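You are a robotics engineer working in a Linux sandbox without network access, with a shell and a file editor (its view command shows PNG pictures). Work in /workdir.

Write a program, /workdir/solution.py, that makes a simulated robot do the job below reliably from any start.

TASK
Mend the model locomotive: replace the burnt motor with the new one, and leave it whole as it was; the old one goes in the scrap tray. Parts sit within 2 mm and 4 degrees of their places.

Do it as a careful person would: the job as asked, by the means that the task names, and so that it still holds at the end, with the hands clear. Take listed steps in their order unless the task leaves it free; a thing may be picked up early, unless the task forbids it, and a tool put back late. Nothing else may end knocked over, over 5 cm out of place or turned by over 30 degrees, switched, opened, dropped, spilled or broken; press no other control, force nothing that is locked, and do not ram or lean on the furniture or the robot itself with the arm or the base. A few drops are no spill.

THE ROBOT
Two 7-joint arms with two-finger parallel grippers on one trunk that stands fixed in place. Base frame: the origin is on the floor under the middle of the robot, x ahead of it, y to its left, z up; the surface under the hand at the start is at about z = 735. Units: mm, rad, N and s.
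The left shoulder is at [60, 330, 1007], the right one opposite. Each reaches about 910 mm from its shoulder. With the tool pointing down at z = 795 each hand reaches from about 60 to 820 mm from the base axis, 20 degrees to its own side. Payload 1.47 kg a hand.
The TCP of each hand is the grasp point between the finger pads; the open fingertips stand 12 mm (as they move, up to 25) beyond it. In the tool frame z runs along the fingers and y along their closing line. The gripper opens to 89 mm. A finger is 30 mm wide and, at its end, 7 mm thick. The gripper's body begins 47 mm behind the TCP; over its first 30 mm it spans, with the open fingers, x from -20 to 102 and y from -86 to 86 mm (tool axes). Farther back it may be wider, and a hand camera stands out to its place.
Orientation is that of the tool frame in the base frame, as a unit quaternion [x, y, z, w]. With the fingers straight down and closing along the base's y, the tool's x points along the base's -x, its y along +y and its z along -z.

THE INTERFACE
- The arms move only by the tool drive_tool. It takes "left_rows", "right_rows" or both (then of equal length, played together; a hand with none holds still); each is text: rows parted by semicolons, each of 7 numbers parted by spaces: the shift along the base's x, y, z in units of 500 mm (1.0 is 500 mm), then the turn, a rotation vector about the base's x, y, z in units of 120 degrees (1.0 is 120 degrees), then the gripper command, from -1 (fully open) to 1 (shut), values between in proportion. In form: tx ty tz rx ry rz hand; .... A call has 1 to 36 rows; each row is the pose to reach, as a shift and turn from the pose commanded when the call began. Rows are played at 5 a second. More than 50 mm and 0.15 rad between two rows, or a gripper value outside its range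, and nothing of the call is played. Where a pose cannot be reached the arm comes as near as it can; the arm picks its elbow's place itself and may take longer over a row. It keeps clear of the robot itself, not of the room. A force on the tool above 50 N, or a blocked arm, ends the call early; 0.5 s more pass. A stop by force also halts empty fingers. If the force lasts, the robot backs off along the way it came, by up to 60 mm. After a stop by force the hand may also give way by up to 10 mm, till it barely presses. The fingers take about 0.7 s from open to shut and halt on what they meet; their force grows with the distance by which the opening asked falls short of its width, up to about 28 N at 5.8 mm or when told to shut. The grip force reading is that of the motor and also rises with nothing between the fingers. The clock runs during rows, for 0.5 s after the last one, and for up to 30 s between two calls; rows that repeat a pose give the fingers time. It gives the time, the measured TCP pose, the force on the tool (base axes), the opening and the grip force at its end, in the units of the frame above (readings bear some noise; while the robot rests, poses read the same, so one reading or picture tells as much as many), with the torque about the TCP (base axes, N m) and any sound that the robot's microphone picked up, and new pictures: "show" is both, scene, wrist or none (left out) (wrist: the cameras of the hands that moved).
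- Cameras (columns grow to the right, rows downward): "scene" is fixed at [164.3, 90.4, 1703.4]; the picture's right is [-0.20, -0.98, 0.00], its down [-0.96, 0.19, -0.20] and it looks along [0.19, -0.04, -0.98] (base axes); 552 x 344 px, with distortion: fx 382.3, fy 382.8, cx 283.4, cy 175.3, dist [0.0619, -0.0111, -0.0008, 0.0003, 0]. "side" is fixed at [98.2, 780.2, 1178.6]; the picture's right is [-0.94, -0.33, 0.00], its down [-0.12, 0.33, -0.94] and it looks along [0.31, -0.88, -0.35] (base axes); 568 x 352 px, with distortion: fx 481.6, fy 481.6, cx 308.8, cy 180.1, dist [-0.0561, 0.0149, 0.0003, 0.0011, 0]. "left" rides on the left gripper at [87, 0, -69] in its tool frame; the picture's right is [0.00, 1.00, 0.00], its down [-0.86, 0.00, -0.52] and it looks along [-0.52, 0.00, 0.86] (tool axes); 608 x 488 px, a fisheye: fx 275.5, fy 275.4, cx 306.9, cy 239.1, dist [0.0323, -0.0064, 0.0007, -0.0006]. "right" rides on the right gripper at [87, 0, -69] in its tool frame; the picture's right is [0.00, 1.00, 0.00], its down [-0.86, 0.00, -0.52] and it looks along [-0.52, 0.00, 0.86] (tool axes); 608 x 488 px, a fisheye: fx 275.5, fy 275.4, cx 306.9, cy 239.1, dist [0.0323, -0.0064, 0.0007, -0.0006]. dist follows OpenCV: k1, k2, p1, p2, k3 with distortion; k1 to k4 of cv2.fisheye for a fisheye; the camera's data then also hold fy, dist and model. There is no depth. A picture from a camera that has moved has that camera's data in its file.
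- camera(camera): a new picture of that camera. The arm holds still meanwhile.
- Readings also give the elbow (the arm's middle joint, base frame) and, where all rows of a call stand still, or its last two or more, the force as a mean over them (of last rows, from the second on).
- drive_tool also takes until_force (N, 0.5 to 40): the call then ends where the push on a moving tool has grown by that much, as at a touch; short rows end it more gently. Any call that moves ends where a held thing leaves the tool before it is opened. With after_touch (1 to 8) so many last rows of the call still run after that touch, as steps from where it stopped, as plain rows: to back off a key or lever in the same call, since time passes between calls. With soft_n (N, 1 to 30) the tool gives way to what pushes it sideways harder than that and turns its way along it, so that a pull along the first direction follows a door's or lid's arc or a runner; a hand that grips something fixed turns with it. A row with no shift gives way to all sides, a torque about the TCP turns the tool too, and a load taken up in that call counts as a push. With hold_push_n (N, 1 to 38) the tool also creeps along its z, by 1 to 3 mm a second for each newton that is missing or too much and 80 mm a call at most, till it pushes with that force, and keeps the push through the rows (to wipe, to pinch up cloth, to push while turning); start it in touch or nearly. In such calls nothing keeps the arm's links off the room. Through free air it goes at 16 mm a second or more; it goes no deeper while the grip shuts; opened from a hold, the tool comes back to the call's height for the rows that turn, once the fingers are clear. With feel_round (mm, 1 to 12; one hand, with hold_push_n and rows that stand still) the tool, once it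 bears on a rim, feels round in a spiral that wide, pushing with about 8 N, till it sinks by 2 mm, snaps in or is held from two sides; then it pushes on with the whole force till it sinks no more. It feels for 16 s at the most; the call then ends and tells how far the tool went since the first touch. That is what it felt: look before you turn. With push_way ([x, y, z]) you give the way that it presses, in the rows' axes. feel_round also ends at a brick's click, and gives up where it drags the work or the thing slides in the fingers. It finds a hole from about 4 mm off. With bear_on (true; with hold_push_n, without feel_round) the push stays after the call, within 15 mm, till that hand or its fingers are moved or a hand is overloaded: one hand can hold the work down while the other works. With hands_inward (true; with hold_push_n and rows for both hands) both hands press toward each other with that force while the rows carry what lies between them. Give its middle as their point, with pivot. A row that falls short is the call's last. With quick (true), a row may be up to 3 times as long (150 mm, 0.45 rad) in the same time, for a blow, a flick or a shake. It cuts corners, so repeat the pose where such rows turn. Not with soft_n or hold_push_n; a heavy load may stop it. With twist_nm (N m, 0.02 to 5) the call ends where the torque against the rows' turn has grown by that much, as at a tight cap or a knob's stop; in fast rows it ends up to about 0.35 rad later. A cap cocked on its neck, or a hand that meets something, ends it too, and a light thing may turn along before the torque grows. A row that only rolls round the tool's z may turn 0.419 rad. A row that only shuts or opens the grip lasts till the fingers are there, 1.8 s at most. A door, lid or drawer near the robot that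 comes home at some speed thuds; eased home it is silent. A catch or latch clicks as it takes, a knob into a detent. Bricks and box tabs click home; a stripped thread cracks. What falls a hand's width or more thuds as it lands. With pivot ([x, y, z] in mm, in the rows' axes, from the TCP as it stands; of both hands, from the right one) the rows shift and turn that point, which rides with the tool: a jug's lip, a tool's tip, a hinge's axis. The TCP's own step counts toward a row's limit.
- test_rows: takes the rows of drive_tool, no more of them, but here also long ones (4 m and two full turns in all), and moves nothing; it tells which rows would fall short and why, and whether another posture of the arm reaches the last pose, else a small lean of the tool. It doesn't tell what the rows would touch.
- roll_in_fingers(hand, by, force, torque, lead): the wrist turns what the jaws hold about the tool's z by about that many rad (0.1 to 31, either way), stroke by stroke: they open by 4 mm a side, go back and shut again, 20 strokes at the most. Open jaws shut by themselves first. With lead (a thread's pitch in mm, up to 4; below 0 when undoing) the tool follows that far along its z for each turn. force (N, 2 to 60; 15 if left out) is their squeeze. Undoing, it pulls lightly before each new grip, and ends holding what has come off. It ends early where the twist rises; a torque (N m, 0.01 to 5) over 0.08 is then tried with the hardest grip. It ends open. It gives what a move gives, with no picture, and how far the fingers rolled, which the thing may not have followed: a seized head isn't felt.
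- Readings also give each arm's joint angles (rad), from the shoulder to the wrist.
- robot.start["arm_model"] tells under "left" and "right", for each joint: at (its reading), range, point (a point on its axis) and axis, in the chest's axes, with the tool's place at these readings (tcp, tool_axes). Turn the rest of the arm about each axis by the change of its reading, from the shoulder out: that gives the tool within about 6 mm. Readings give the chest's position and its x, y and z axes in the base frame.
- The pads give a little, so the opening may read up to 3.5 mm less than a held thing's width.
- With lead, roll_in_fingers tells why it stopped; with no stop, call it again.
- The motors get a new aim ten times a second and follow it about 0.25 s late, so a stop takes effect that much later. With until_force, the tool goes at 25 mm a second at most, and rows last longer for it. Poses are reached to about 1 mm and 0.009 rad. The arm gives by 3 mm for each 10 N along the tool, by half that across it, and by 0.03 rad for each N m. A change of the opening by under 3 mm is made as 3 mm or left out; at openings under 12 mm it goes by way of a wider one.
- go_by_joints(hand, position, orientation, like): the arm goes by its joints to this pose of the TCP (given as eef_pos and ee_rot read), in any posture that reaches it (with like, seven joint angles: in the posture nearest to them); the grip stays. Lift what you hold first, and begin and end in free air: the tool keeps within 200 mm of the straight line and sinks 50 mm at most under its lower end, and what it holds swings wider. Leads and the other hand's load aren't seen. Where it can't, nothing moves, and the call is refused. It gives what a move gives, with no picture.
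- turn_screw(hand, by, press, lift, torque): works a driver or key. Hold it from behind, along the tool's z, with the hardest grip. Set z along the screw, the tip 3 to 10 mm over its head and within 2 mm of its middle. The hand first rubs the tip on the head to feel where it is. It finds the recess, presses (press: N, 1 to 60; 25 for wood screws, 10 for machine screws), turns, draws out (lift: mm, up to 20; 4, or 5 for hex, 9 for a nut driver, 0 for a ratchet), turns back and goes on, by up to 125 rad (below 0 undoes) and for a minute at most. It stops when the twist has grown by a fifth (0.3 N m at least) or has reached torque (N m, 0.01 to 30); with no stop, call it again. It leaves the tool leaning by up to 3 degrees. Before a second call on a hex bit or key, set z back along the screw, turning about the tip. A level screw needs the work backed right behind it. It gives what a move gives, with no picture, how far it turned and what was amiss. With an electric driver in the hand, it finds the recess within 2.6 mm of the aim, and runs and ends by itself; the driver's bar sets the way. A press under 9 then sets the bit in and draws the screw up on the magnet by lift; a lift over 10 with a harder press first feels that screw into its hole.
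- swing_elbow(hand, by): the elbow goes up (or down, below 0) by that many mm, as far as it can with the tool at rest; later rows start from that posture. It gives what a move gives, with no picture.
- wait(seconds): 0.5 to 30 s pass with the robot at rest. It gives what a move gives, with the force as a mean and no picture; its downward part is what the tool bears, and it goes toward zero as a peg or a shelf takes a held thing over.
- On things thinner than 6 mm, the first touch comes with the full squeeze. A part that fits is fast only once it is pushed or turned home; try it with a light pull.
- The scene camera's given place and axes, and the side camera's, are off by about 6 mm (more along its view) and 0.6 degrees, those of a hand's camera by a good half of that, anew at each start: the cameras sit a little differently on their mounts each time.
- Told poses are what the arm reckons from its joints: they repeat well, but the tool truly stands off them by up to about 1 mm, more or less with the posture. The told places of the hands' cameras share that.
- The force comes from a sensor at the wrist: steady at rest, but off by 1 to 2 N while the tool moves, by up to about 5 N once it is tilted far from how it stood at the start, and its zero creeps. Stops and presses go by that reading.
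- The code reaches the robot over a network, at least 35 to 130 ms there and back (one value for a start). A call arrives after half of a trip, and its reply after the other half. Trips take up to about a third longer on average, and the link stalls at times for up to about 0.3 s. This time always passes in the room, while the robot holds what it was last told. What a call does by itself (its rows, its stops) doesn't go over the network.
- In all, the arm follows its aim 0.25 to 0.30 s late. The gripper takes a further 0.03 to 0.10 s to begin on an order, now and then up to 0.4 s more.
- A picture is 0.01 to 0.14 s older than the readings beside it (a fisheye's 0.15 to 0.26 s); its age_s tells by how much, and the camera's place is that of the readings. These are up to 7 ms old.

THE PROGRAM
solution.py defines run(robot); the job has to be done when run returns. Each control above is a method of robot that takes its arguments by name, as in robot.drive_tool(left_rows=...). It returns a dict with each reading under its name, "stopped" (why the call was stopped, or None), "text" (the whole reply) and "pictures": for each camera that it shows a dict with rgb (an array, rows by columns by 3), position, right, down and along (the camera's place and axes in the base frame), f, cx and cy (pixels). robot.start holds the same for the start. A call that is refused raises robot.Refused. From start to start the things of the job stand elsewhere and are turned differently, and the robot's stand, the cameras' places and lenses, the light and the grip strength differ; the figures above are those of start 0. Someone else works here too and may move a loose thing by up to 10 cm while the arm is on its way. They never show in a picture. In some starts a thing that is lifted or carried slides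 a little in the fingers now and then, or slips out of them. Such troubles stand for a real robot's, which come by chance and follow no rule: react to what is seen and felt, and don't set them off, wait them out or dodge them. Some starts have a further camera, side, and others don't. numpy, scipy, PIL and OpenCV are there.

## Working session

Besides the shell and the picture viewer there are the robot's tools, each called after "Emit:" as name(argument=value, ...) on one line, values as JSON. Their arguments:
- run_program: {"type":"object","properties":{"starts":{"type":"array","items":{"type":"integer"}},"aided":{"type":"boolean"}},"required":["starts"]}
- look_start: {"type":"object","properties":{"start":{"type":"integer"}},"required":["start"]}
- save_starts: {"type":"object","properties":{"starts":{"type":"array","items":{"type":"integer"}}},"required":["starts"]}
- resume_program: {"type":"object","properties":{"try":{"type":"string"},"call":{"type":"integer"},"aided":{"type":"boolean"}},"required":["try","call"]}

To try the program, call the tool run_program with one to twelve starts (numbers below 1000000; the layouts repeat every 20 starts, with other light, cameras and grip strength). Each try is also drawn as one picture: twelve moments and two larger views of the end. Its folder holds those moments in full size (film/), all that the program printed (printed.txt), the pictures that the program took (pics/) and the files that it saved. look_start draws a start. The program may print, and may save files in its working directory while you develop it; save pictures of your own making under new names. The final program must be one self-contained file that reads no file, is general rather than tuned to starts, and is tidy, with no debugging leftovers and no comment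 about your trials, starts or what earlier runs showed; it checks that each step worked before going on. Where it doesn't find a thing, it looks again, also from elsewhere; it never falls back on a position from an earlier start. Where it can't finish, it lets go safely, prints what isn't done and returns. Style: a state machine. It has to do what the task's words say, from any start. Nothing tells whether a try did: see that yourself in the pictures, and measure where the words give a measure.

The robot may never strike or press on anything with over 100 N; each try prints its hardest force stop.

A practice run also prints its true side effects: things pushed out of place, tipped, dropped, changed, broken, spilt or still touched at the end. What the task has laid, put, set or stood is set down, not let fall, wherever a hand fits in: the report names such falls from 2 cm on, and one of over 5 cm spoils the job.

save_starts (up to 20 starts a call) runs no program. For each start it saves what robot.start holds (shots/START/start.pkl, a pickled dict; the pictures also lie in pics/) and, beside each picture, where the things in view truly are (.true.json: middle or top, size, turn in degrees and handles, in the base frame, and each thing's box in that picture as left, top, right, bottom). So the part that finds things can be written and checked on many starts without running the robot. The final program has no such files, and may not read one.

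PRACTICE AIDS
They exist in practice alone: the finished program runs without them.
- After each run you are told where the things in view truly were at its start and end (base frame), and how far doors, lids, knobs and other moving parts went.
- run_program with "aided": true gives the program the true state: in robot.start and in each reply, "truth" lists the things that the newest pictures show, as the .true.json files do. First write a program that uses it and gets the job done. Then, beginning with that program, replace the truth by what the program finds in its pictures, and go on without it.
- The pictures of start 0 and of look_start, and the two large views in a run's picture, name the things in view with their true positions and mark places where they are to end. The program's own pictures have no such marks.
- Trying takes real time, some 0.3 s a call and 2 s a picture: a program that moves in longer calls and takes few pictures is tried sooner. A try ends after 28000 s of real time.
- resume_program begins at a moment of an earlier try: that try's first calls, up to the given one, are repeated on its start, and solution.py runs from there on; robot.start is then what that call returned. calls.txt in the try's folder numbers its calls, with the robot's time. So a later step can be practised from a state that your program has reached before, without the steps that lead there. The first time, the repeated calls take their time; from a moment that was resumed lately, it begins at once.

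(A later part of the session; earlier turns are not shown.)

```bash
cd /workdir && cat src/a_model.py
```

```text
"""Replace the burnt motor of the model locomotive with the new one.

The right hand takes off shell, decoder, weight and motor while the left one holds the chassis
down, puts the burnt motor in the scrap tray, and builds the locomotive up again. Things are found
by their colours and then measured by fitting their edges in the right hand's camera.

Units are mm, degrees and N. A frame is a 4 x 4 matrix. A thing's frame has its origin under its
middle, x along its length and z up. A hand's frame has its origin at the TCP, the fingers along
-z, closing along y, and the camera on the -x side.
"""
import collections
import contextlib
import dataclasses
import itertools

import cv2
import numpy as np
from numpy.linalg import inv, norm
from scipy.ndimage import maximum_filter1d
from scipy.optimize import least_squares
from scipy.spatial.transform import Rotation


# ---------------------------------------------------------------------------------------- geometry

def pose(x=0.0, y=0.0, z=0.0, yaw=0.0, pitch=0.0, roll=0.0):
    frame = np.eye(4)
    frame[:3, :3] = Rotation.from_euler('ZYX', [yaw, pitch, roll], degrees=True).as_matrix()
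    frame[:3, 3] = x, y, z
    return frame


def numbers(frame):
    """The inverse of pose: x, y, z, yaw, pitch, roll."""
    return np.r_[frame[:3, 3], Rotation.from_matrix(frame[:3, :3]).as_euler('ZYX', degrees=True)]


def carried(frame, points):
    return np.asarray(points, float) @ frame[:3, :3].T + frame[:3, 3]


def raised(frame, by):
    return pose(z=by) @ frame


def levelled(frame):
    return pose(*numbers(frame)[:4])


def level_like(frame, other):
    """The frame made level, at the height of the other."""
    return levelled(raised(frame, other[2, 3] - frame[2, 3]))


def tilt(frame):
    return np.degrees(np.arccos(np.clip(frame[2, 2], -1, 1)))


def facing(frame, like):
    """The frame, or the same turned end for end, whichever points more as like does."""
    return frame if frame[:3, 0] @ like[:3, 0] >= 0 else frame @ pose(yaw=180)


def box(x0, x1, y0, y1, z0, z1):
    return np.sort(np.reshape([x0, x1, y0, y1, z0, z1], (3, 2)).astype(float))


def within(bounds, points):
    """Whether points lie in a box, as seen from above."""
    return ((points[..., :2] >= bounds[:2, 0]) & (points[..., :2] <= bounds[:2, 1])).all(-1)


def box_skin(bounds, spacing):
    """Points on the faces of a box."""
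    axes = [np.linspace(lo, hi, int((hi - lo) / spacing) + 2) for lo, hi in bounds]
    grid = np.stack(np.meshgrid(*axes), -1).reshape(-1, 3)
    return grid[((grid == bounds[:, 0]) | (grid == bounds[:, 1])).any(1)]


def hidden(eye, points, bodies):
    """Which of the points the bodies hide from the eye."""
    covered = np.zeros(len(points), bool)
    for frame, boxes in bodies:
        start = carried(inv(frame), points)
        ray = carried(inv(frame), eye) - start
        ray[abs(ray) < 1e-9] = 1e-9
        for bounds in boxes:
            near, far = (bounds[:, 0] + 0.25 - start) / ray, (bounds[:, 1] - 0.25 - start) / ray
            covered |= np.minimum(near, far).max(1).clip(min=0) < np.maximum(near, far).min(1).clip(max=1)
    return covered


# ------------------------------------------------------------------------------------------ shapes

def chain(*points):
    return list(zip(points[:-1], points[1:]))


def rectangle(x0, x1, half_width, z):
    return chain((x0, -half_width, z), (x1, -half_width, z), (x1, half_width, z), (x0, half_width, z),
                 (x0, -half_width, z))


def ring(centre, radius, first, second, sides=16):
    angles = np.linspace(0, 2 * np.pi, sides + 1)[:, None]
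    rim = np.cos(angles) * first + np.sin(angles) * second
    return chain(*(centre + rim * radius / np.cos(np.pi / sides)))


def both_sides(edges):
    return [np.multiply(edge, (1, side, 1)) for edge in edges for side in (1, -1)]


def both_ends(edges):
    return [np.multiply(edge, (end, 1, 1)) for edge in edges for end in (1, -1)]


def block(colour, x0, x1, half_width, z0, z1):
    return [(colour, box(x0, x1, -half_width, half_width, z0, z1))]


def twin_blocks(colour, x0, x1, *rest):
    return block(colour, x0, x1, *rest) + block(colour, -x1, -x0, *rest)


class Shape:
    """Coloured boxes that fill a thing, and points along the edges that show in a picture."""

    def __init__(self, solids, edges):
        self.solids, self.edges = solids, np.array(edges, float)
        self.boxes = np.array([bounds for _, bounds in solids])
        self.hull = np.c_[self.boxes[:, :, 0].min(0), self.boxes[:, :, 1].max(0)]
        self.height, self.length, self.middle = self.hull[2, 1], np.ptp(self.hull[0]), self.hull.mean(1)
        self.skin = np.vstack([box_skin(bounds, 3) for bounds in self.boxes])
        points, tangents = [], []
        for start, end in self.edges:
            count = max(1, int(norm(end - start) / 2))
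            points += [start + (end - start) * (k + 0.5) / count for k in range(count)]
            tangents += [(end - start) / norm(end - start)] * count
        self.points, self.tangents = np.array(points), np.array(tangents)

    def resting(self, frame, floor):
        """The frame raised or lowered till the thing just touches the floor."""
        return raised(frame, floor - carried(frame, self.skin)[:, 2].min())

    def lying(self, place, pitch=0.0, roll=0.0):
        """The thing's frame when it rests, tilted so, with its middle over a level frame."""
        return self.resting(place @ pose(pitch=pitch, roll=roll) @ pose(*-self.middle), place[2, 3])

    def colours_from_above(self, x, y):
        """The thing's colour at these places, or '' beside it."""
        colours = np.full(x.shape, '', 'U8')
        for colour, bounds in sorted(self.solids, key=lambda solid: solid[1][2, 1]):
            colours[(x >= bounds[0, 0]) & (x <= bounds[0, 1]) & (y >= bounds[1, 0]) & (y <= bounds[1, 1])] = colour
        return colours

    def level_of(self, colour):
        heights = np.array([bounds[2] for name, bounds in self.solids if name == colour])
        return (heights.min() + heights.max()) / 2


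X, Y, Z = np.eye(3)


def shell_shape():
    roof = [(21.15, 18.5 * v, 43.6 - 3.4 * v * v) for v in np.linspace(-1, 1, 7)]
    side = [((24, 13.6, 35.7), (82.5, 13.6, 35.7)), ((24, 15.35, 33.3), (82.5, 15.35, 33.3)),
            ((82.5, 15.35, 0), (82.5, 15.35, 33.3)), ((22, 15.35, 0), (82.5, 15.35, 0)),
            ((19.1, 18.2, 0), (19.1, 18.2, 37)), ((0, 18.5, 40.4), (21.15, 18.5, 40.4))]
    for z in (19.2, 22.8):
        side += [((22, 15.35, z), (82.5, 15.35, z)), ((0, 18.2, z), (18, 18.2, z))]
    end = [((82.5, -13.6, 35.7), (82.5, 13.6, 35.7)), ((82.5, -15.35, 0), (82.5, 15.35, 0))]
    return Shape(block('orange', -82.5, 82.5, 15.35, 0, 33.3) + block('orange', -82.5, 82.5, 13.6, 0, 35.7)
                 + block('orange', -19.1, 19.1, 18.2, 0, 40) + twin_blocks('slate', 62, 74, 6, 35, 36)
                 + block('slate', -21.15, 21.15, 18.5, 39.2, 40.4) + block('slate', -21.15, 21.15, 8, 40, 42.8),
                 both_ends(both_sides(side) + end + chain(*roof) + ring((68, 0, 36.4), 8, X, Y)))


def decoder_shape():
    traces = [((18, y, 11.9), (60.3, y, 11.9)) for y in (6.7, 8.35)]
    end = (rectangle(25.9, 36.4, 4.1, 12.1) + rectangle(61.2, 66.3, 2.1, 14.1) + both_sides(traces)
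           + [((17.1, -9.55, 11.9), (17.1, 9.55, 11.9))])
    return Shape(block('green', -66.1, 66.1, 10, 10.2, 11.9) + block('blue', -17.1, 17.1, 9.55, 11, 18)
                 + twin_blocks('slate', 47.7, 58.9, 5.5, 0, 10.5),
                 rectangle(-66.1, 66.1, 10, 11.9) + rectangle(-17.1, 17.1, 9.55, 18) + both_ends(end))


def weight_shape():
    side = chain((0, 10.4, 17.1), (31.3, 10.4, 17.1), (31.3, 10.4, 0), (41.05, 10.4, 0), (41.05, 10.4, 23))
    return Shape(block('grey', -41.05, 41.05, 10.4, 17.1, 23) + twin_blocks('grey', 31.3, 41.05, 10.4, 0, 23),
                 rectangle(-41.05, 41.05, 10.4, 23)
                 + both_ends(both_sides(side) + [((x, -10.4, 0), (x, 10.4, 0)) for x in (31.3, 41.05)]))


def motor_shape(body, flywheel):
    side = (chain((0, 8, 17), (14.7, 8, 17), (14.7, 4.05, 20.3))
            + chain((0, 8, 2), (14.7, 8, 2), (14.7, 6.2, 0)))
    end = (both_sides(side) + rectangle(9, 13, 2, 20.3)
           + ring((19.5, 0, 10), 7.2, Y, Z, 14) + ring((25.8, 0, 10), 7.2, Y, Z, 14))
    solids = block(body, -15, 15, 8, 2, 17) + block(body, -15, 15, 6, 0, 18.5) + block(body, -15, 15, 4, 0, 20.3)
    for half_width, half_height in ((6.8, 2.5), (5.1, 5.1), (2.5, 6.8)):
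        solids += twin_blocks(flywheel, 19.2, 26.2, half_width, 10 - half_height, 10 + half_height)
    return Shape(solids, rectangle(-14.7, 14.7, 4.05, 20.3) + rectangle(-14.7, 14.7, 6.2, 0) + both_ends(end))


def chassis_shape():
    """The chassis on its track, with the origin in the middle of the deck."""
    def socket(x0, x1, half_width, z, wall):
        return rectangle(x0, x1, half_width, z) + rectangle(x0 + wall, x1 - wall, half_width - wall, z)

    end = (socket(29.25, 42.9, 12.4, 4.8, 1.4) + socket(45.1, 61.3, 8, 19.1, 2.05)
           + rectangle(71.75, 78.4, 10.7, 9))
    return Shape(block('slate', -105, 105, 18.5, -17, 0) + block('brown', -131, 131, 24, -25, -17)
                 + twin_blocks('brown', 106, 116, 16, -17, -5) + twin_blocks('slate', 29.25, 42.9, 12.4, 0, 4.8)
                 + twin_blocks('slate', 45.1, 61.3, 8, 0, 19.1) + twin_blocks('slate', 71.75, 78.4, 10.7, 0, 9),
                 rectangle(-98.6, 98.6, 18.5, 0) + socket(-18, 18, 10.4, 1.8, 1.7) + both_ends(end))


def tray_shape():
    walls = [('red', box(-65, 65, 41 * side, 45 * side, 0, 25)) for side in (1, -1)]
    return Shape(block('red', -65, 65, 45, 0, 4) + twin_blocks('red', 61, 65, 45, 0, 25) + walls,
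                 both_ends([((65, -36, 25), (65, 36, 25))]) + both_sides([((-56, 45, 25), (56, 45, 25))]))


def hand_boxes(width):
    """What a hand fills at this opening: fingers, their links, body and camera."""
    tip, half = -finger_reach(width), width / 2
    boxes = [box(-22, 22, -50, 50, 47, 77), box(-45, 45, -45, 45, 77, 220), box(-104, -68, -18, 18, 47, 100)]
    for side in (1, -1):
        for half_breadth, thickness, z0, z1 in ((15, 8, tip, tip + 15), (15, 14, tip + 15, tip + 35),
                                                (20, 26, tip + 35, tip + 48), (20, 56 - 0.3 * half, tip + 48, 77)):
            boxes.append(box(-half_breadth, half_breadth, side * half, side * (half + thickness), z0, z1))
    return np.array(boxes)


def finger_reach(width):
    """How far the fingertips stand beyond the TCP."""
    return np.interp(width, [0, 16, 25, 35, 45, 60, 89], [24.5, 25.3, 25.3, 24.6, 23.4, 21.1, 12.1])
```

```bash
cd /workdir && cat src/b_vision.py
```

```text
# ------------------------------------------------------------------------------------------ vision

# Ranges of log(R / G), log(B / G) and log(G), each taken relative to the cream board.
COLOURS = {
    'orange': ((0.42, 0.88), (-0.6, -0.03), (-2.0, 0.3)),
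    'red': ((0.72, 2.0), (-0.1, 0.25), (-3.0, -0.6)),
    'green': ((-2.0, -0.17), (-0.8, 0.1), (-2.0, 0.3)),
    'blue': ((-1.0, -0.1), (0.4, 2.0), (-2.0, 0.3)),
    'gold': ((-0.02, 0.4), (-2.0, -0.36), (-1.5, 1.0)),
    'grey': ((-0.2, 0.02), (0.085, 0.3), (-0.75, 1.0)),
    'slate': ((-0.2, 0.03), (0.06, 0.3), (-3.0, -0.35)),
    'brown': ((0.05, 0.4), (-0.5, 0.13), (-3.0, -0.65)),
}
COLOUR_SOFTNESS = (0.06, 0.05, 0.2)


def sample(image, pixels):
    pixels = pixels.astype(np.float32)
    return cv2.remap(image, pixels[..., 0], pixels[..., 1], cv2.INTER_CUBIC)


def camera_frame(picture):
    frame = pose(*picture['position'])
    frame[:3, :3] = Rotation.from_matrix(np.c_[picture['right'], picture['down'], picture['along']]).as_matrix()
    return frame


class View:
    """A picture with its camera. mount corrects the camera's told frame, in the camera's own axes."""

    def __init__(self, picture, told, mount, blockers, board_points):
        self.lens, self.told, self.blockers = picture, told, blockers
        self.camera = told @ pose(*mount)
        self.image = cv2.GaussianBlur(np.asarray(picture['rgb'], np.float32), (0, 0), 0.6)
        self.tones = self.tones_against_board(board_points)

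    def project(self, points, camera=None):
        x, y, z = np.moveaxis(carried(inv(self.camera if camera is None else camera), points), -1, 0)
        k = self.lens.get('dist', np.zeros(5))
        if self.lens.get('model') == 'fisheye':
            radius = np.hypot(x, y) + 1e-9
            angle = np.arctan2(radius, z)
            scale = angle * np.polyval([k[3], k[2], k[1], k[0], 1], angle ** 2) / radius
            u, v = x * scale, y * scale
        else:
            x, y = x / z.clip(min=1), y / z.clip(min=1)
            square = x * x + y * y
            scale = np.polyval([k[4], k[1], k[0], 1], square.clip(max=2))
            u = x * scale + 2 * k[2] * x * y + k[3] * (square + 2 * x * x)
            v = y * scale + 2 * k[3] * x * y + k[2] * (square + 2 * y * y)
        return np.stack([self.lens['cx'] + self.lens['f'] * u,
                         self.lens['cy'] + self.lens.get('fy', self.lens['f']) * v], -1)

    def shows(self, points, bodies=()):
        """Which of the points are in the picture, and hidden by neither the hand nor the bodies."""
        rows, columns = self.image.shape[:2]
        pixels = self.project(points)
        inside = (pixels > 4).all(1) & (pixels < (columns - 5, rows - 5)).all(1)
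        if self.lens.get('model') == 'fisheye':
            inside &= (norm(pixels - (columns / 2, rows / 2), axis=1) < columns / 2 - 6) & (pixels[:, 1] < 0.84 * rows)
        return inside & ~hidden(self.camera[:3, 3], points, [*self.blockers, *bodies])

    def tones_against_board(self, board_points):
        seen = board_points[self.shows(board_points)]
        colours = sample(self.image, self.project(seen)[None])[0] if len(seen) > 50 else self.image.reshape(-1, 3)
        bright = colours[colours[:, 1] >= np.percentile(colours[:, 1], 30)]
        middle = np.median(bright[:, 1]) + 8
        board = middle * np.median((bright + 8) / (bright[:, 1:2] + 8), axis=0)
        red, green, blue = np.moveaxis(np.log((self.image + 8) / board), -1, 0)
        return np.dstack([red - green, blue - green, green]).astype(np.float32)

    def likeness(self, colour, points):
        """From 0 to 1, how well a grid of points has this colour."""
        tones, ranges = sample(self.tones, self.project(points)), np.array(COLOURS[colour])
        depth = np.minimum(tones - ranges[:, 0], ranges[:, 1] - tones) / COLOUR_SOFTNESS
        return (0.5 + depth.min(-1)).clip(0, 1).astype(np.float32)

    def contrasts(self, points, tangents, reach):
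        """The contrast across edges, every quarter pixel up to reach pixels to either side."""
        pixels = self.project(points)
        along = self.project(points + 0.5 * tangents) - pixels
        along /= norm(along, axis=1, keepdims=True) + 1e-9
        normals = along[:, ::-1] * (1, -1)
        across = np.arange(-reach - 0.5, reach + 0.51, 0.25)[:, None] * normals[:, None]
        strips = sum(sample(self.image, (pixels + slide * along)[:, None] + across) for slide in (-1.5, 0, 1.5)) / 3
        return pixels, normals, norm(strips[:, 4:] - strips[:, :-4], axis=2)


def spot(view, shape, centre, radius, floor, allowed=None):
    """The level frame near centre where the shape's colours match the picture best, and the score."""
    cell = 1.0 if radius < 40 else 2.0
    size = norm(shape.hull[:2, 1]) + 10
    kernel_x, kernel_y = np.meshgrid(*[np.arange(-int(size / cell), int(size / cell) + 1) * cell] * 2)
    names = sorted(set(shape.colours_from_above(kernel_x, kernel_y).ravel()) - {''})
    steps = np.arange(-radius - size, radius + size, cell)
    x, y = np.meshgrid(centre[0] + steps, centre[1] + steps)
    maps = {name: view.likeness(name, np.dstack([x, y, 0 * x + floor + shape.level_of(name)])) for name in names}
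    near = np.hypot(x - centre[0], y - centre[1]) <= radius
    if allowed:
        near &= allowed(np.dstack([x, y, 0 * x + floor]))
    best = (-np.inf, None)
    for yaw in np.arange(-90, 90, 5.0):
        cos, sin = np.cos(np.radians(yaw)), np.sin(np.radians(yaw))
        colours = shape.colours_from_above(cos * kernel_x + sin * kernel_y, cos * kernel_y - sin * kernel_x)
        distance = cv2.distanceTransform((colours == '').astype(np.uint8), cv2.DIST_L2, 3) * cell
        halo = (distance > 2) & (distance < 9)
        score = near * 1.0
        for name in names:
            kernel = (colours == name) / (colours == name).sum() - halo / halo.sum()
            score *= cv2.filter2D(maps[name], -1, kernel.astype(np.float32)).clip(min=0) ** (1 / len(names))
        at = np.unravel_index(score.argmax(), score.shape)
        if score[at] > best[0]:
            best = (score[at], pose(x[at], y[at], floor, yaw))
    return best[1], best[0]


class Cloud:
    """How well each place in a region has each of a shape's colours, in several views at once.

    It serves to find a thing that may lie any way up. The region is a box in the given frame; of
    its places, only those count that free accepts.
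    """

    def __init__(self, views, shape, frame, bounds, cell, free, bodies):
        self.shape, self.corner, self.cell = shape, frame @ pose(*bounds[:, 0]), cell
        self.random = np.random.default_rng(0)
        self.size = np.ceil(np.ptp(bounds, axis=1) / cell).astype(int)
        grid = carried(self.corner, np.indices(self.size).reshape(3, self.size[0], -1).transpose(1, 2, 0) * cell)
        self.points = grid.reshape(-1, 3)
        counted, self.volumes, self.probes = free(self.points), [], []
        for colour in sorted({colour for colour, _ in shape.solids}):
            likeness = np.array([0.1 + 0.9 * view.likeness(colour, grid).ravel() for view in views])
            some = np.flatnonzero(counted & (likeness.max(0) > 0.35))
            for row, view in zip(likeness, views):
                row[some[~view.shows(self.points[some], bodies)]] = 0.45
            self.volumes.append((likeness.prod(0) ** (1 / len(views)) - 0.1) / 0.9 * counted)
            self.probes.append(self.scatter(np.array([bounds for name, bounds in shape.solids if name == colour])))
        sizes = np.ptp(shape.hull, axis=1)
        self.halo = np.vstack([np.where(axis, end * (sizes / 2 + 5), sizes * self.random.uniform(-0.4, 0.4, (12, 3)))
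                               for axis in np.eye(3) for end in (1, -1)])

    def scatter(self, boxes):
        """Points that fill these boxes of the shape, told from its middle."""
        sizes = np.ptp(boxes, axis=2)
        chosen = self.random.choice(len(boxes), 48, p=sizes.prod(1) / sizes.prod(1).sum())
        return boxes[chosen].mean(2) + (sizes[chosen] - 1) * self.random.uniform(-0.5, 0.5, (48, 3)) - self.shape.middle

    def scores(self, guesses):
        """How much more the shape has its colours than its surroundings, for rows of middle and angles."""
        turns = self.corner[:3, :3].T @ Rotation.from_euler('ZYX', guesses[:, 3:], degrees=True).as_matrix()
        middles = carried(inv(self.corner), guesses[:, :3])

        def cells(points):
            index = np.rint((turns @ points.T + middles[..., None]) / self.cell).astype(int)
            return np.ravel_multi_index(index.swapaxes(0, 1), self.size, mode='clip')

        halo = cells(self.halo)
        return np.mean([volume[cells(probes)].mean(1) - volume[halo].mean(1)
                        for volume, probes in zip(self.volumes, self.probes)], axis=0)

    def best(self, count=6000):
        """The frame that scores best, bred from random guesses, and its score."""
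        random, shape = self.random, self.shape
        odds = sum(volume ** 4 / max((volume ** 4).sum(), 1e-9) for volume in self.volumes) + 1e-12
        angles = np.c_[random.uniform(-90, 90, count), random.normal(0, 18, count), 90 * random.integers(-1, 3, count)]
        offsets = Rotation.from_euler('ZYX', angles, degrees=True).apply(random.choice(np.vstack(self.probes), count))
        guesses = np.c_[random.choice(self.points, count, p=odds / odds.sum()) - offsets, angles]
        for spread in np.geomspace(5, 0.7, 8):
            kept = guesses[np.argsort(-self.scores(guesses))[:150]]
            spreads = spread * np.array([1, 1, 1, 70 / shape.length, 70 / shape.length, 0])
            guesses = np.vstack([kept, np.repeat(kept, 12, 0) + random.normal(0, spreads, (12 * len(kept), 6))])
        scores = self.scores(guesses)
        return pose(*guesses[scores.argmax()]) @ pose(*-shape.middle), scores.max()


def terminal_evidence(views, frame, bodies):
    """Above 0 as far as the views show brass terminals on the top of a motor that lies so, below 0 if none."""
    spots, evidence = carried(frame, [(x, 0, 20.4) for x in (11, -11, 5, -5)]), 0.0
    for view in views:
        ray = view.camera[:3, 3] - spots.mean(0)
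        if ray @ frame[:3, 2] > 0.2 * norm(ray) and view.shows(spots, bodies).all():
            blues = sample(view.tones, view.project(spots)[None])[0, :, 1]
            evidence += blues[2:].mean() - blues[:2].mean() - 0.1
    return evidence


class Fit:
    """A shape's frame, refined from a guess until its edges lie on those of the pictures.

    slack says how far the guess may be off, in x, y, z, yaw, pitch and roll of the shape's own axes.
    support is the share of the edges in view that the pictures bear out.
    """

    def __init__(self, views, shape, guess, slack, bodies=()):
        self.views, self.shape, self.guess, self.bodies = views, shape, guess, bodies
        self.slack, self.change, self.support = np.array(slack, float), np.zeros(6), 0.0
        if not self.choose_points():
            return
        for axes, share in (((0, 1, 3), 1), ((0, 2, 4), 1), ((0, 1, 3), 0.4)):
            self.search(axes, share)
        if not self.choose_points():
            return
        for reach in (3, 2, 1.5, 1.5):
            self.refine(reach)
        borne_out = (self.weights > 0.2) & (abs(self.misses(self.change)) < 1)
        lengthwise = abs(self.tangents[:, 0]) > 0.7
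        self.support = min(borne_out[group].sum() / max(group.sum(), 8) for group in (lengthwise, ~lengthwise))

    @property
    def frame(self):
        return self.guess @ pose(*self.change)

    def choose_points(self):
        """Take the points of the edges that show in each view, and not end on."""
        points, tangents = carried(self.frame, self.shape.points), self.shape.tangents @ self.frame[:3, :3].T
        seen = []
        for view in self.views:
            rays = points - view.camera[:3, 3]
            seen.append(view.shows(points, [*self.bodies, (self.frame, self.shape.boxes)])
                        & (abs((rays * tangents).sum(1)) < 0.93 * norm(rays, axis=1)))
        owners, chosen = np.nonzero(seen)
        self.shares = [(self.views[owner], owners == owner) for owner in np.unique(owners)]
        self.points, self.tangents = self.shape.points[chosen], self.shape.tangents[chosen]
        return len(chosen) >= 20

    def measure(self, reach):
        points, tangents = carried(self.frame, self.points), self.tangents @ self.frame[:3, :3].T
        found = [view.contrasts(points[share], tangents[share], reach) for view, share in self.shares]
        self.pixels, self.normals, contrasts = map(np.vstack, zip(*found))
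        return contrasts

    def misses(self, change):
        points = carried(self.guess @ pose(*change), self.points)
        pixels = np.vstack([view.project(points[share]) for view, share in self.shares])
        return ((pixels - self.pixels) * self.normals).sum(1)

    def slopes(self):
        here = self.misses(self.change)
        return np.array([self.misses(self.change + 0.1 * axis) - here for axis in np.eye(6)]).T / 0.1

    def search(self, axes, share):
        """Try a grid of changes along three axes, and keep the one that meets most contrast."""
        axes = list(axes)
        self.measure(1)
        slopes, spans = self.slopes()[:, axes], self.slack[axes] * share
        sweeps = np.percentile(abs(slopes), 90, axis=0) * spans
        counts = np.round(sweeps / 0.8).clip(0, 14).astype(int)
        grid = np.array(list(itertools.product(*[np.arange(-n, n + 1) / max(n, 1) for n in counts])))
        reach = int((abs(slopes) @ spans).max()) + 2
        contrasts = self.measure(reach)
        merit = contrasts / (contrasts + 12)
        merit = maximum_filter1d(merit, max(1, int(2 * (sweeps / counts.clip(min=1)).max())), axis=1)
        columns = np.rint(((grid * spans) @ slopes.T + reach) * 4).astype(np.int32)
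        scores = merit[np.arange(len(merit)), columns].mean(1)
        changes = self.change[axes] + grid * spans
        self.change[axes] = changes[(scores - 0.01 * ((changes / self.slack[axes]) ** 2).sum(1)).argmax()]

    def refine(self, reach):
        """Pair each point with the edge next to it in the picture, and solve for the frame."""
        contrasts = self.measure(reach)
        offsets = np.arange(-reach, reach + 0.01, 0.25)[1:-1]
        before, middle, after = contrasts[:, :-2], contrasts[:, 1:-1], contrasts[:, 2:]
        peaks = np.where((middle >= before) & (middle > after), middle, 0)
        chosen = np.arange(len(peaks)), (peaks * np.exp(-(offsets / reach) ** 2)).argmax(1)
        between = 0.125 * (before - after)[chosen] / (before - 2 * middle + after)[chosen].clip(max=-1e-6)
        self.weights = np.where(peaks[chosen] > 4, (peaks[chosen] / 25).clip(max=1), 0)
        self.pixels = self.pixels + (offsets[chosen[1]] + between.clip(-0.25, 0.25))[:, None] * self.normals
        stiffness = np.diag(4 / self.slack)
        for _ in range(3):
            misses = self.misses(self.change)
            trust = self.weights / np.hypot(1, misses / (0.25 * reach))
            self.change -= np.linalg.lstsq(np.r_[self.slopes() * trust[:, None], stiffness],
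                                           np.r_[misses * trust, stiffness @ self.change], rcond=None)[0]


def calibrate(fits, frame):
    """The camera's mount, and the level frame at the given height, that explain all fits of one thing."""
    start = numbers(frame)

    def unpack(values):
        return values[:6], pose(*(start[:4] + (values[6], values[7], 0, values[8])))

    def residuals(values):
        mount, placed = unpack(values)
        parts = [values[:6] / (4, 4, 4, 0.5, 0.5, 0.5), values[9:] * 8]
        for fit, arm_error in zip(fits, values[9:].reshape(-1, 3)):
            view, = fit.views
            pixels = view.project(carried(placed, fit.points) + arm_error, view.told @ pose(*mount))
            trust = fit.weights / np.hypot(1, fit.misses(fit.change) / 0.4)
            parts.append(((pixels - fit.pixels) * fit.normals).sum(1) * trust)
        return np.concatenate(parts)

    return unpack(least_squares(residuals, np.zeros(9 + 3 * len(fits)), max_nfev=12).x)
```

```bash
cd /workdir && cat src/c_hand.py src/dbg.py src/drop.py
```

```text
# ------------------------------------------------------------------------------------------- hands

OPEN = 89.0
TOOL_TO_HAND = np.diag([-1.0, 1.0, -1.0, 1.0])
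SHOULDER, ARM_LENGTH, WRIST = (60.0, 330.0), 700.0, 300.0


class Trouble(Exception):
    """A step did not work out."""


class OutOfReach(Trouble):
    """The arm, in the posture that it has, falls short of a pose."""


class Hand:
    """One arm. readings is the newest reply of the robot, and is shared by both hands."""

    def __init__(self, robot, side, readings):
        self.robot, self.side, self.readings, self.opening = robot, side, readings, OPEN
        self.mirror = 1 if side == 'left' else -1

    @property
    def frame(self):
        tool = pose(*self.readings[self.side + '_eef_pos'])
        tool[:3, :3] = Rotation.from_quat(self.readings[self.side + '_ee_rot']).as_matrix()
        return tool @ TOOL_TO_HAND

    @property
    def force(self):
        return np.array(self.readings[self.side + '_wrist_force'], float)

    @property
    def width(self):
        return float(self.readings[self.side + '_gripper_width'])

    @property
    def holds(self):
        return self.opening == 0 and self.width > 3

    def heard(self, *sounds):
        lines = [line for line in self.readings['text'].splitlines() if line.startswith('heard')]
        return any(sound in line for sound in sounds for line in lines)

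    def unwound(self, frame):
        """A frame's numbers, with the yaw counted the way that this wrist can turn."""
        values, middle = numbers(frame), 145 * self.mirror
        values[3] = (values[3] - middle + 180) % 360 - 180 + middle
        return values

    def posture(self, frame):
        """Roughly the joint angles that reach an upright frame with the elbow up."""
        x, y, _, yaw, _, _ = self.unwound(frame)
        inward = np.arctan2(SHOULDER[1] - self.mirror * y, x - SHOULDER[0])
        return [inward, 0.0, 0.0, 2.0, 0.0, 1.2, inward + self.mirror * np.radians(yaw) - np.pi]

    def stretch(self, wrist):
        """Roughly how far places of the wrist lie beyond the arm's reach; below 0, within it."""
        return norm(wrist[..., :2] * (1, self.mirror) - SHOULDER, axis=-1) - ARM_LENGTH

    def reaches(self, frame):
        """Roughly whether the arm gets to a frame with some of the wrist's turn to spare."""
        return abs(self.posture(frame)[6]) < 2.75 and self.stretch(carried(frame, (0, 0, WRIST))) < 0

    @property
    def wound_up(self):
        """Whether wide turns of the hand have twisted the upper arm far from its usual posture."""
        return abs(self.readings[self.side + '_joint angles'][2]) > 0.9

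    def swing_to(self, goal):
        """Go by the joints through free air, to end with the elbow up and the wrist unwound."""
        quaternion = Rotation.from_matrix((goal @ TOOL_TO_HAND)[:3, :3]).as_quat()
        self.readings.update(self.robot.go_by_joints(
            hand=self.side, position=goal[:3, 3].tolist(), orientation=quaternion.tolist(),
            like=np.clip(self.posture(goal), -3, 3).tolist()))

    def way(self, goal, step):
        """Frames from here to goal, at most step mm and 7.5 degrees apart."""
        first = self.unwound(self.frame)
        change = self.unwound(goal) - first
        count = max(1, int(np.ceil(max(norm(change[:3]) / step, abs(change[3:]).sum() / 7.5))))
        return [pose(*(first + change * k / count)) for k in range(1, count + 1)]

    def play(self, frames, opening=None, **options):
        """Run through the frames in one call. Tells whether an expected touch ended it."""
        if opening is not None:
            self.opening = min(opening, OPEN)
        here, rows = self.frame, []
        for frame in frames:
            turn = Rotation.from_matrix(frame[:3, :3] @ here[:3, :3].T).as_rotvec() / np.radians(120)
            values = np.r_[(frame - here)[:3, 3] / 500, turn, 1 - 2 * self.opening / OPEN]
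            rows.append(' '.join('%.6f' % value for value in values))
        self.readings.update(self.robot.drive_tool(**{self.side + '_rows': ';'.join(rows)}, **options))
        stopped = self.readings['stopped'] or ''
        if '(left hand): the held thing left' in stopped and self.opening:
            return False        # It held nothing, but bore on the chassis with its fingers apart.
        if stopped and ('until_force' not in options or 'held thing' in stopped):
            raise Trouble('the %s hand was stopped: %s' % (self.side, stopped))
        return bool(stopped)

    def move(self, goal, opening=None, step=35, rest=0, **options):
        """Go straight to goal. Tells whether an expected touch ended the move."""
        for _ in range(5):
            rows = self.way(goal, step)
            if self.play(rows[:18] if len(rows) > 22 else rows + [goal] * rest, opening, **options):
                return True
            if len(rows) <= 22 and not self.readings['stopped']:
                break
        miss = numbers(inv(goal) @ self.frame)
        if norm(miss[:3]) > 8 or norm(miss[3:]) > 4:
            raise OutOfReach('the %s hand cannot reach its pose' % self.side)
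        return False

    def roll(self, angle):
        """Turn about the fingers' direction."""
        steps = np.linspace(0, angle, int(abs(angle) / 7.5) + 2)[1:]
        self.play([self.frame @ pose(yaw=step) for step in (*steps, angle)])

    def shift(self, x=0.0, y=0.0, z=0.0):
        """A small step from the commanded pose; the force is read at rest after it."""
        self.play([pose(x, y, z) @ self.frame] * 3)

    def step_straight(self, idle, z):
        """A small step up or down that gives way to the sideways force."""
        self.shift(*(0.35 * (self.force - idle)[:2]).clip(-1.2, 1.2), z)

    def bear(self, idle, force):
        """Step up or down till the hand bears straight down with this force; tells whether it does."""
        for _ in range(12):
            push = self.force - idle
            if abs(push[2] - force) < 3:
                return True
            self.step_straight(idle, np.clip(0.4 * (push[2] - force), -2.5, 3.5))
        return False

    def set_fingers(self, opening):
        self.play([self.frame] * 3, opening)

    def touch(self, depth, force=3.0, step=1.5):
        """Go down till something is met; tells whether that happened within depth."""
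        rows = self.way(raised(self.frame, -depth), max(step, depth / 35))
        return self.play(rows, until_force=force)


class Terrain:
    """The height of whatever stands on the board, widened by a margin."""
    CELL, CELLS = 2.0, 500

    def __init__(self, chassis, bodies, margin):
        self.to_chassis, self.base = inv(chassis), chassis[2, 3]
        across = (np.arange(self.CELLS) - self.CELLS / 2) * self.CELL
        x, y = np.meshgrid(across, across, indexing='ij')
        leaflet = BOARD_LEVEL + ((LEAFLET_FOOT - y) * LEAFLET_SLOPE).clip(max=LEAFLET_HEIGHT)
        self.heights = np.where((y <= LEAFLET_FOOT) & (abs(x) < LEAFLET_HALF_WIDTH), leaflet, -1000).astype(np.float32)
        for points in bodies:
            cells, levels = self.cells(points)
            np.maximum.at(self.heights, cells, levels)
        size = 2 * int(round(margin / self.CELL)) + 1
        self.heights = cv2.dilate(self.heights, cv2.getStructuringElement(cv2.MORPH_ELLIPSE, (size, size)))

    def cells(self, points):
        local = carried(self.to_chassis, points)
        index = np.rint(local[:, :2] / self.CELL + self.CELLS / 2).astype(int).clip(0, self.CELLS - 1)
        return (index[:, 0], index[:, 1]), local[:, 2]

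    def overlap(self, points):
        """How far the points have to rise to be clear of everything; below 0, their room to spare."""
        cells, levels = self.cells(points)
        return (self.heights[cells] - levels).max()

    def share_in(self, points):
        cells, levels = self.cells(points)
        return np.mean(self.heights[cells] > levels)


def hand_skin(width):
    return np.vstack([box_skin(bounds, 5 if bounds[2, 0] < 20 else 10) for bounds in hand_boxes(width)])


# ======== development hooks ========
import pickle as _pk, time as _tm
np.set_printoptions(precision=1, suppress=True, linewidth=250)
_log = open('log.txt', 'w'); _J = {}
def _p(*a): print(*a, file=_log, flush=True)
_play = Hand.play
def _dplay(self, frames, opening=None, **o):
    try: return _play(self, frames, opening, **o)
    finally:
        r = self.readings; _J['n'] = _J.get('n', 0) + 1
        _p('    %d %s n%d' % (_J['n'], self.side[0], len(frames)), self.unwound(self.frame), 'e', numbers(inv(frames[-1]) @ self.frame), 'F', self.force, 'T', r[self.side + '_ft_torque'], 'w', self.width,
           'L%.1f' % r['left_wrist_force'][2], r['stopped'] or '', *[l for l in r['text'].splitlines() if l.startswith('heard')], *o)
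Hand.play = _dplay
_fit = Fit.__init__
def _dfit(self, view, shape, guess, slack, bodies=()):
    _fit(self, view, shape, guess, slack, bodies)
    _p('  FIT v%s h%.0f' % (getattr(view[0], 'id', '?'), shape.height), numbers(self.frame), 'chg', self.change, 'sup %.2f' % self.support, 'slack', slack[0], slack[2])
Fit.__init__ = _dfit
_spot = spot
def spot(view, shape, centre, radius, floor, allowed=None):
    f, s = _spot(view, shape, centre, radius, floor, allowed); _p('  SPOT v%s h%.0f r%d' % (getattr(view, 'id', '?'), shape.height, radius), numbers(f)[:4], '%.2f' % s); return f, s
_look = Job.look
def _dlook(self, *a):
    v = _look(self, *a); v.id = _J['v'] = _J.get('v', 0) + 1
    T = self.readings.get('truth')
    _pk.dump(dict(pic={k: x for k, x in v.lens.items() if k != 'rgb'}, png=cv2.imencode('.png', v.lens['rgb'])[1], hand=self.right.frame, told=v.told, mount=self.mount, w=self.right.width, truth=T, in_hand=self.in_hand, part=self.part and self.part.name,
                  things={t.name: (t.frame, t.place) for t in [self.chassis, self.tray, *self.parts]}), open('v%03d.pkl' % v.id, 'wb'))
    for t in T or []:
        for nm in ('bridge', 'new', 'burnt', 'shell', 'decoder'):
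            if nm in t['name'] and 'centre' in t: _J.setdefault('T', {})[nm] = t
    if T: _p('  TRUTH', *['%s%s y%s t%s' % (t['name'].split()[-1 if 'loco' in t['name'] or 'scrap' in t['name'] else 0], [int(c) for c in t['centre']], t.get('yaw'), t.get('tilt')) for t in T if 'centre' in t and 'size' in t and any(k in t['name'] for k in ('motor', 'shell', 'chassis', 'decoder', 'weight', 'tray'))])
    return v
Job.look = _dlook
_fa = Job.find_askew
def _dfa(self, part):
    first, guess = _J.get('v', 0) + 1, part.frame
    try: _fa(self, part)
    finally:
        nm = {'weight': 'bridge'}.get(part.name, part.name.split()[0]); t = _J.get('T', {}).get(nm)
        if t:
            _p('SAMPLE', part.name, first, _J['v'], t, 'call', _J['n'], 'guess', numbers(guess).round(1).tolist())
            n = numbers(part.frame); _p('FOUND', part.name, 'at', carried(inv(self.chassis.frame), t['centre']).round(), 'err', (carried(part.frame, part.shape.middle) - t['centre']).round(), 'yaw%+.0f pitch%+.0f roll%+.0f tilt %.0f/%d' % ((n[3] - t['yaw'] + 90) % 180 - 90, n[4], n[5], tilt(part.frame), t['tilt']), 'scores', *_J.pop('S', []), 'v', first, 'call', _J['n'])
Job.find_askew = _dfa
_ma = Job.measure_askew
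def _dma(self, part):
    f, s = _ma(self, part); _J.setdefault('S', []).append('%.2f' % s); return f, s
Job.measure_askew = _dma
def _wrap(name):
    f = getattr(Job, name)
    def g(self):
        _J['job'] = self; _p('STATE', name, self.part and self.part.name, 't=%s' % self.readings['clock'], 'J', *['%.1f' % j for j in self.readings['right_joint angles']], '|', *['%.1f' % j for j in self.readings['left_joint angles']], 'mount', self.mount if name == 'survey' else '')
        try: return f(self)
        except Exception as e: _p('TROUBLE', name, e); raise
    g.__name__ = name; setattr(Job, name, g)
for _n in 'find_locomotive measure_locomotive survey choose locate search drag grip pull_off carry turn_over set_down lay_in press inspect withdraw recover'.split(): _wrap(_n)
_swing = Hand.swing_to
def _dswing(self, goal):
    _swing(self, goal); _J['n'] = _J.get('n', 0) + 1
    _p('    %d %s swing' % (_J['n'], self.side[0]), self.unwound(self.frame), self.readings[self.side + '_joint angles'], self.readings['stopped'] or '')
Hand.swing_to = _dswing

# ---- drop hook: lets go of a part at a random moment of a carry, DROPS[name] times
import random as _rnd
_R = {'on': False}
def _truth(j, part):
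    nm = {'weight': 'bridge'}.get(part.name, part.name.split()[0])
    return next((t for t in j.readings.get('truth') or [] if nm in t['name'] and 'centre' in t), None)
_carry = Job.carry
def _dcarry(self):
    if 'rng' not in _R: _R['rng'] = _rnd.Random(str(self.robot.start['right_joint angles']) + SEED)
    p = self.part
    _R['on'] = DROPS.get(p.name, 0) > 0 and (not p.askew or p is self.burnt) and (self.goal != LOOSE or DROPS[p.name] % 2 == 0)
    to = self.tray.frame if self.goal == SCRAPPED else self.chassis.frame if self.goal == HOME else self.free_place(p)
    _R['left'] = _R['rng'].uniform(15, 40 + max(norm((to - self.right.frame)[:2, 3]) * (0.6 if self.goal == SCRAPPED else 1), 60))
    try: return _carry(self)
    finally: _R['on'] = False
_dcarry.__name__ = 'carry'; Job.carry = _dcarry
_play2 = Hand.play
def _drop_play(self, frames, opening=None, **o):
    if _R['on'] and self.side == 'right':
        last = self.frame
        for k, f in enumerate(frames):
            _R['left'] -= norm((f - last)[:3, 3]); last = f
            if _R['left'] < 0:
                _R['on'] = False; here, rows, w = self.frame, [], self.width
                for j, g in enumerate(frames[:k + 4] + [frames[:k + 4][-1]] * 3):
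                    turn = Rotation.from_matrix(g[:3, :3] @ here[:3, :3].T).as_rotvec() / np.radians(120)
                    rows.append(' '.join('%.6f' % v for v in np.r_[(g - here)[:3, 3] / 500, turn, 1 if j < k else 1 - 2 * (w + 10) / OPEN]))
                self.readings.update(self.robot.drive_tool(right_rows=';'.join(rows))); _J['n'] += 1
                j = _J['job']; DROPS[j.part.name] -= 1; j.setbacks.clear(); j.grips.clear(); here = self.frame
                _play2(self, [raised(here, 25)] * 2 + [raised(here, 50)] * 2, w + 10)
                _play2(self, [self.frame] * 4, 0, show='both')
                t = _truth(j, j.part)
                _p('DROP', j.part.name, j.goal, 'at', t and (carried(inv(j.chassis.frame), t['centre']), 'yaw', t.get('yaw'), 'tilt', t.get('tilt')), 'call', _J['n'])
                raise Trouble('the right hand was stopped: the held thing left the tool (hook)')
    return _play2(self, frames, opening, **o)
Hand.play = _drop_play
```

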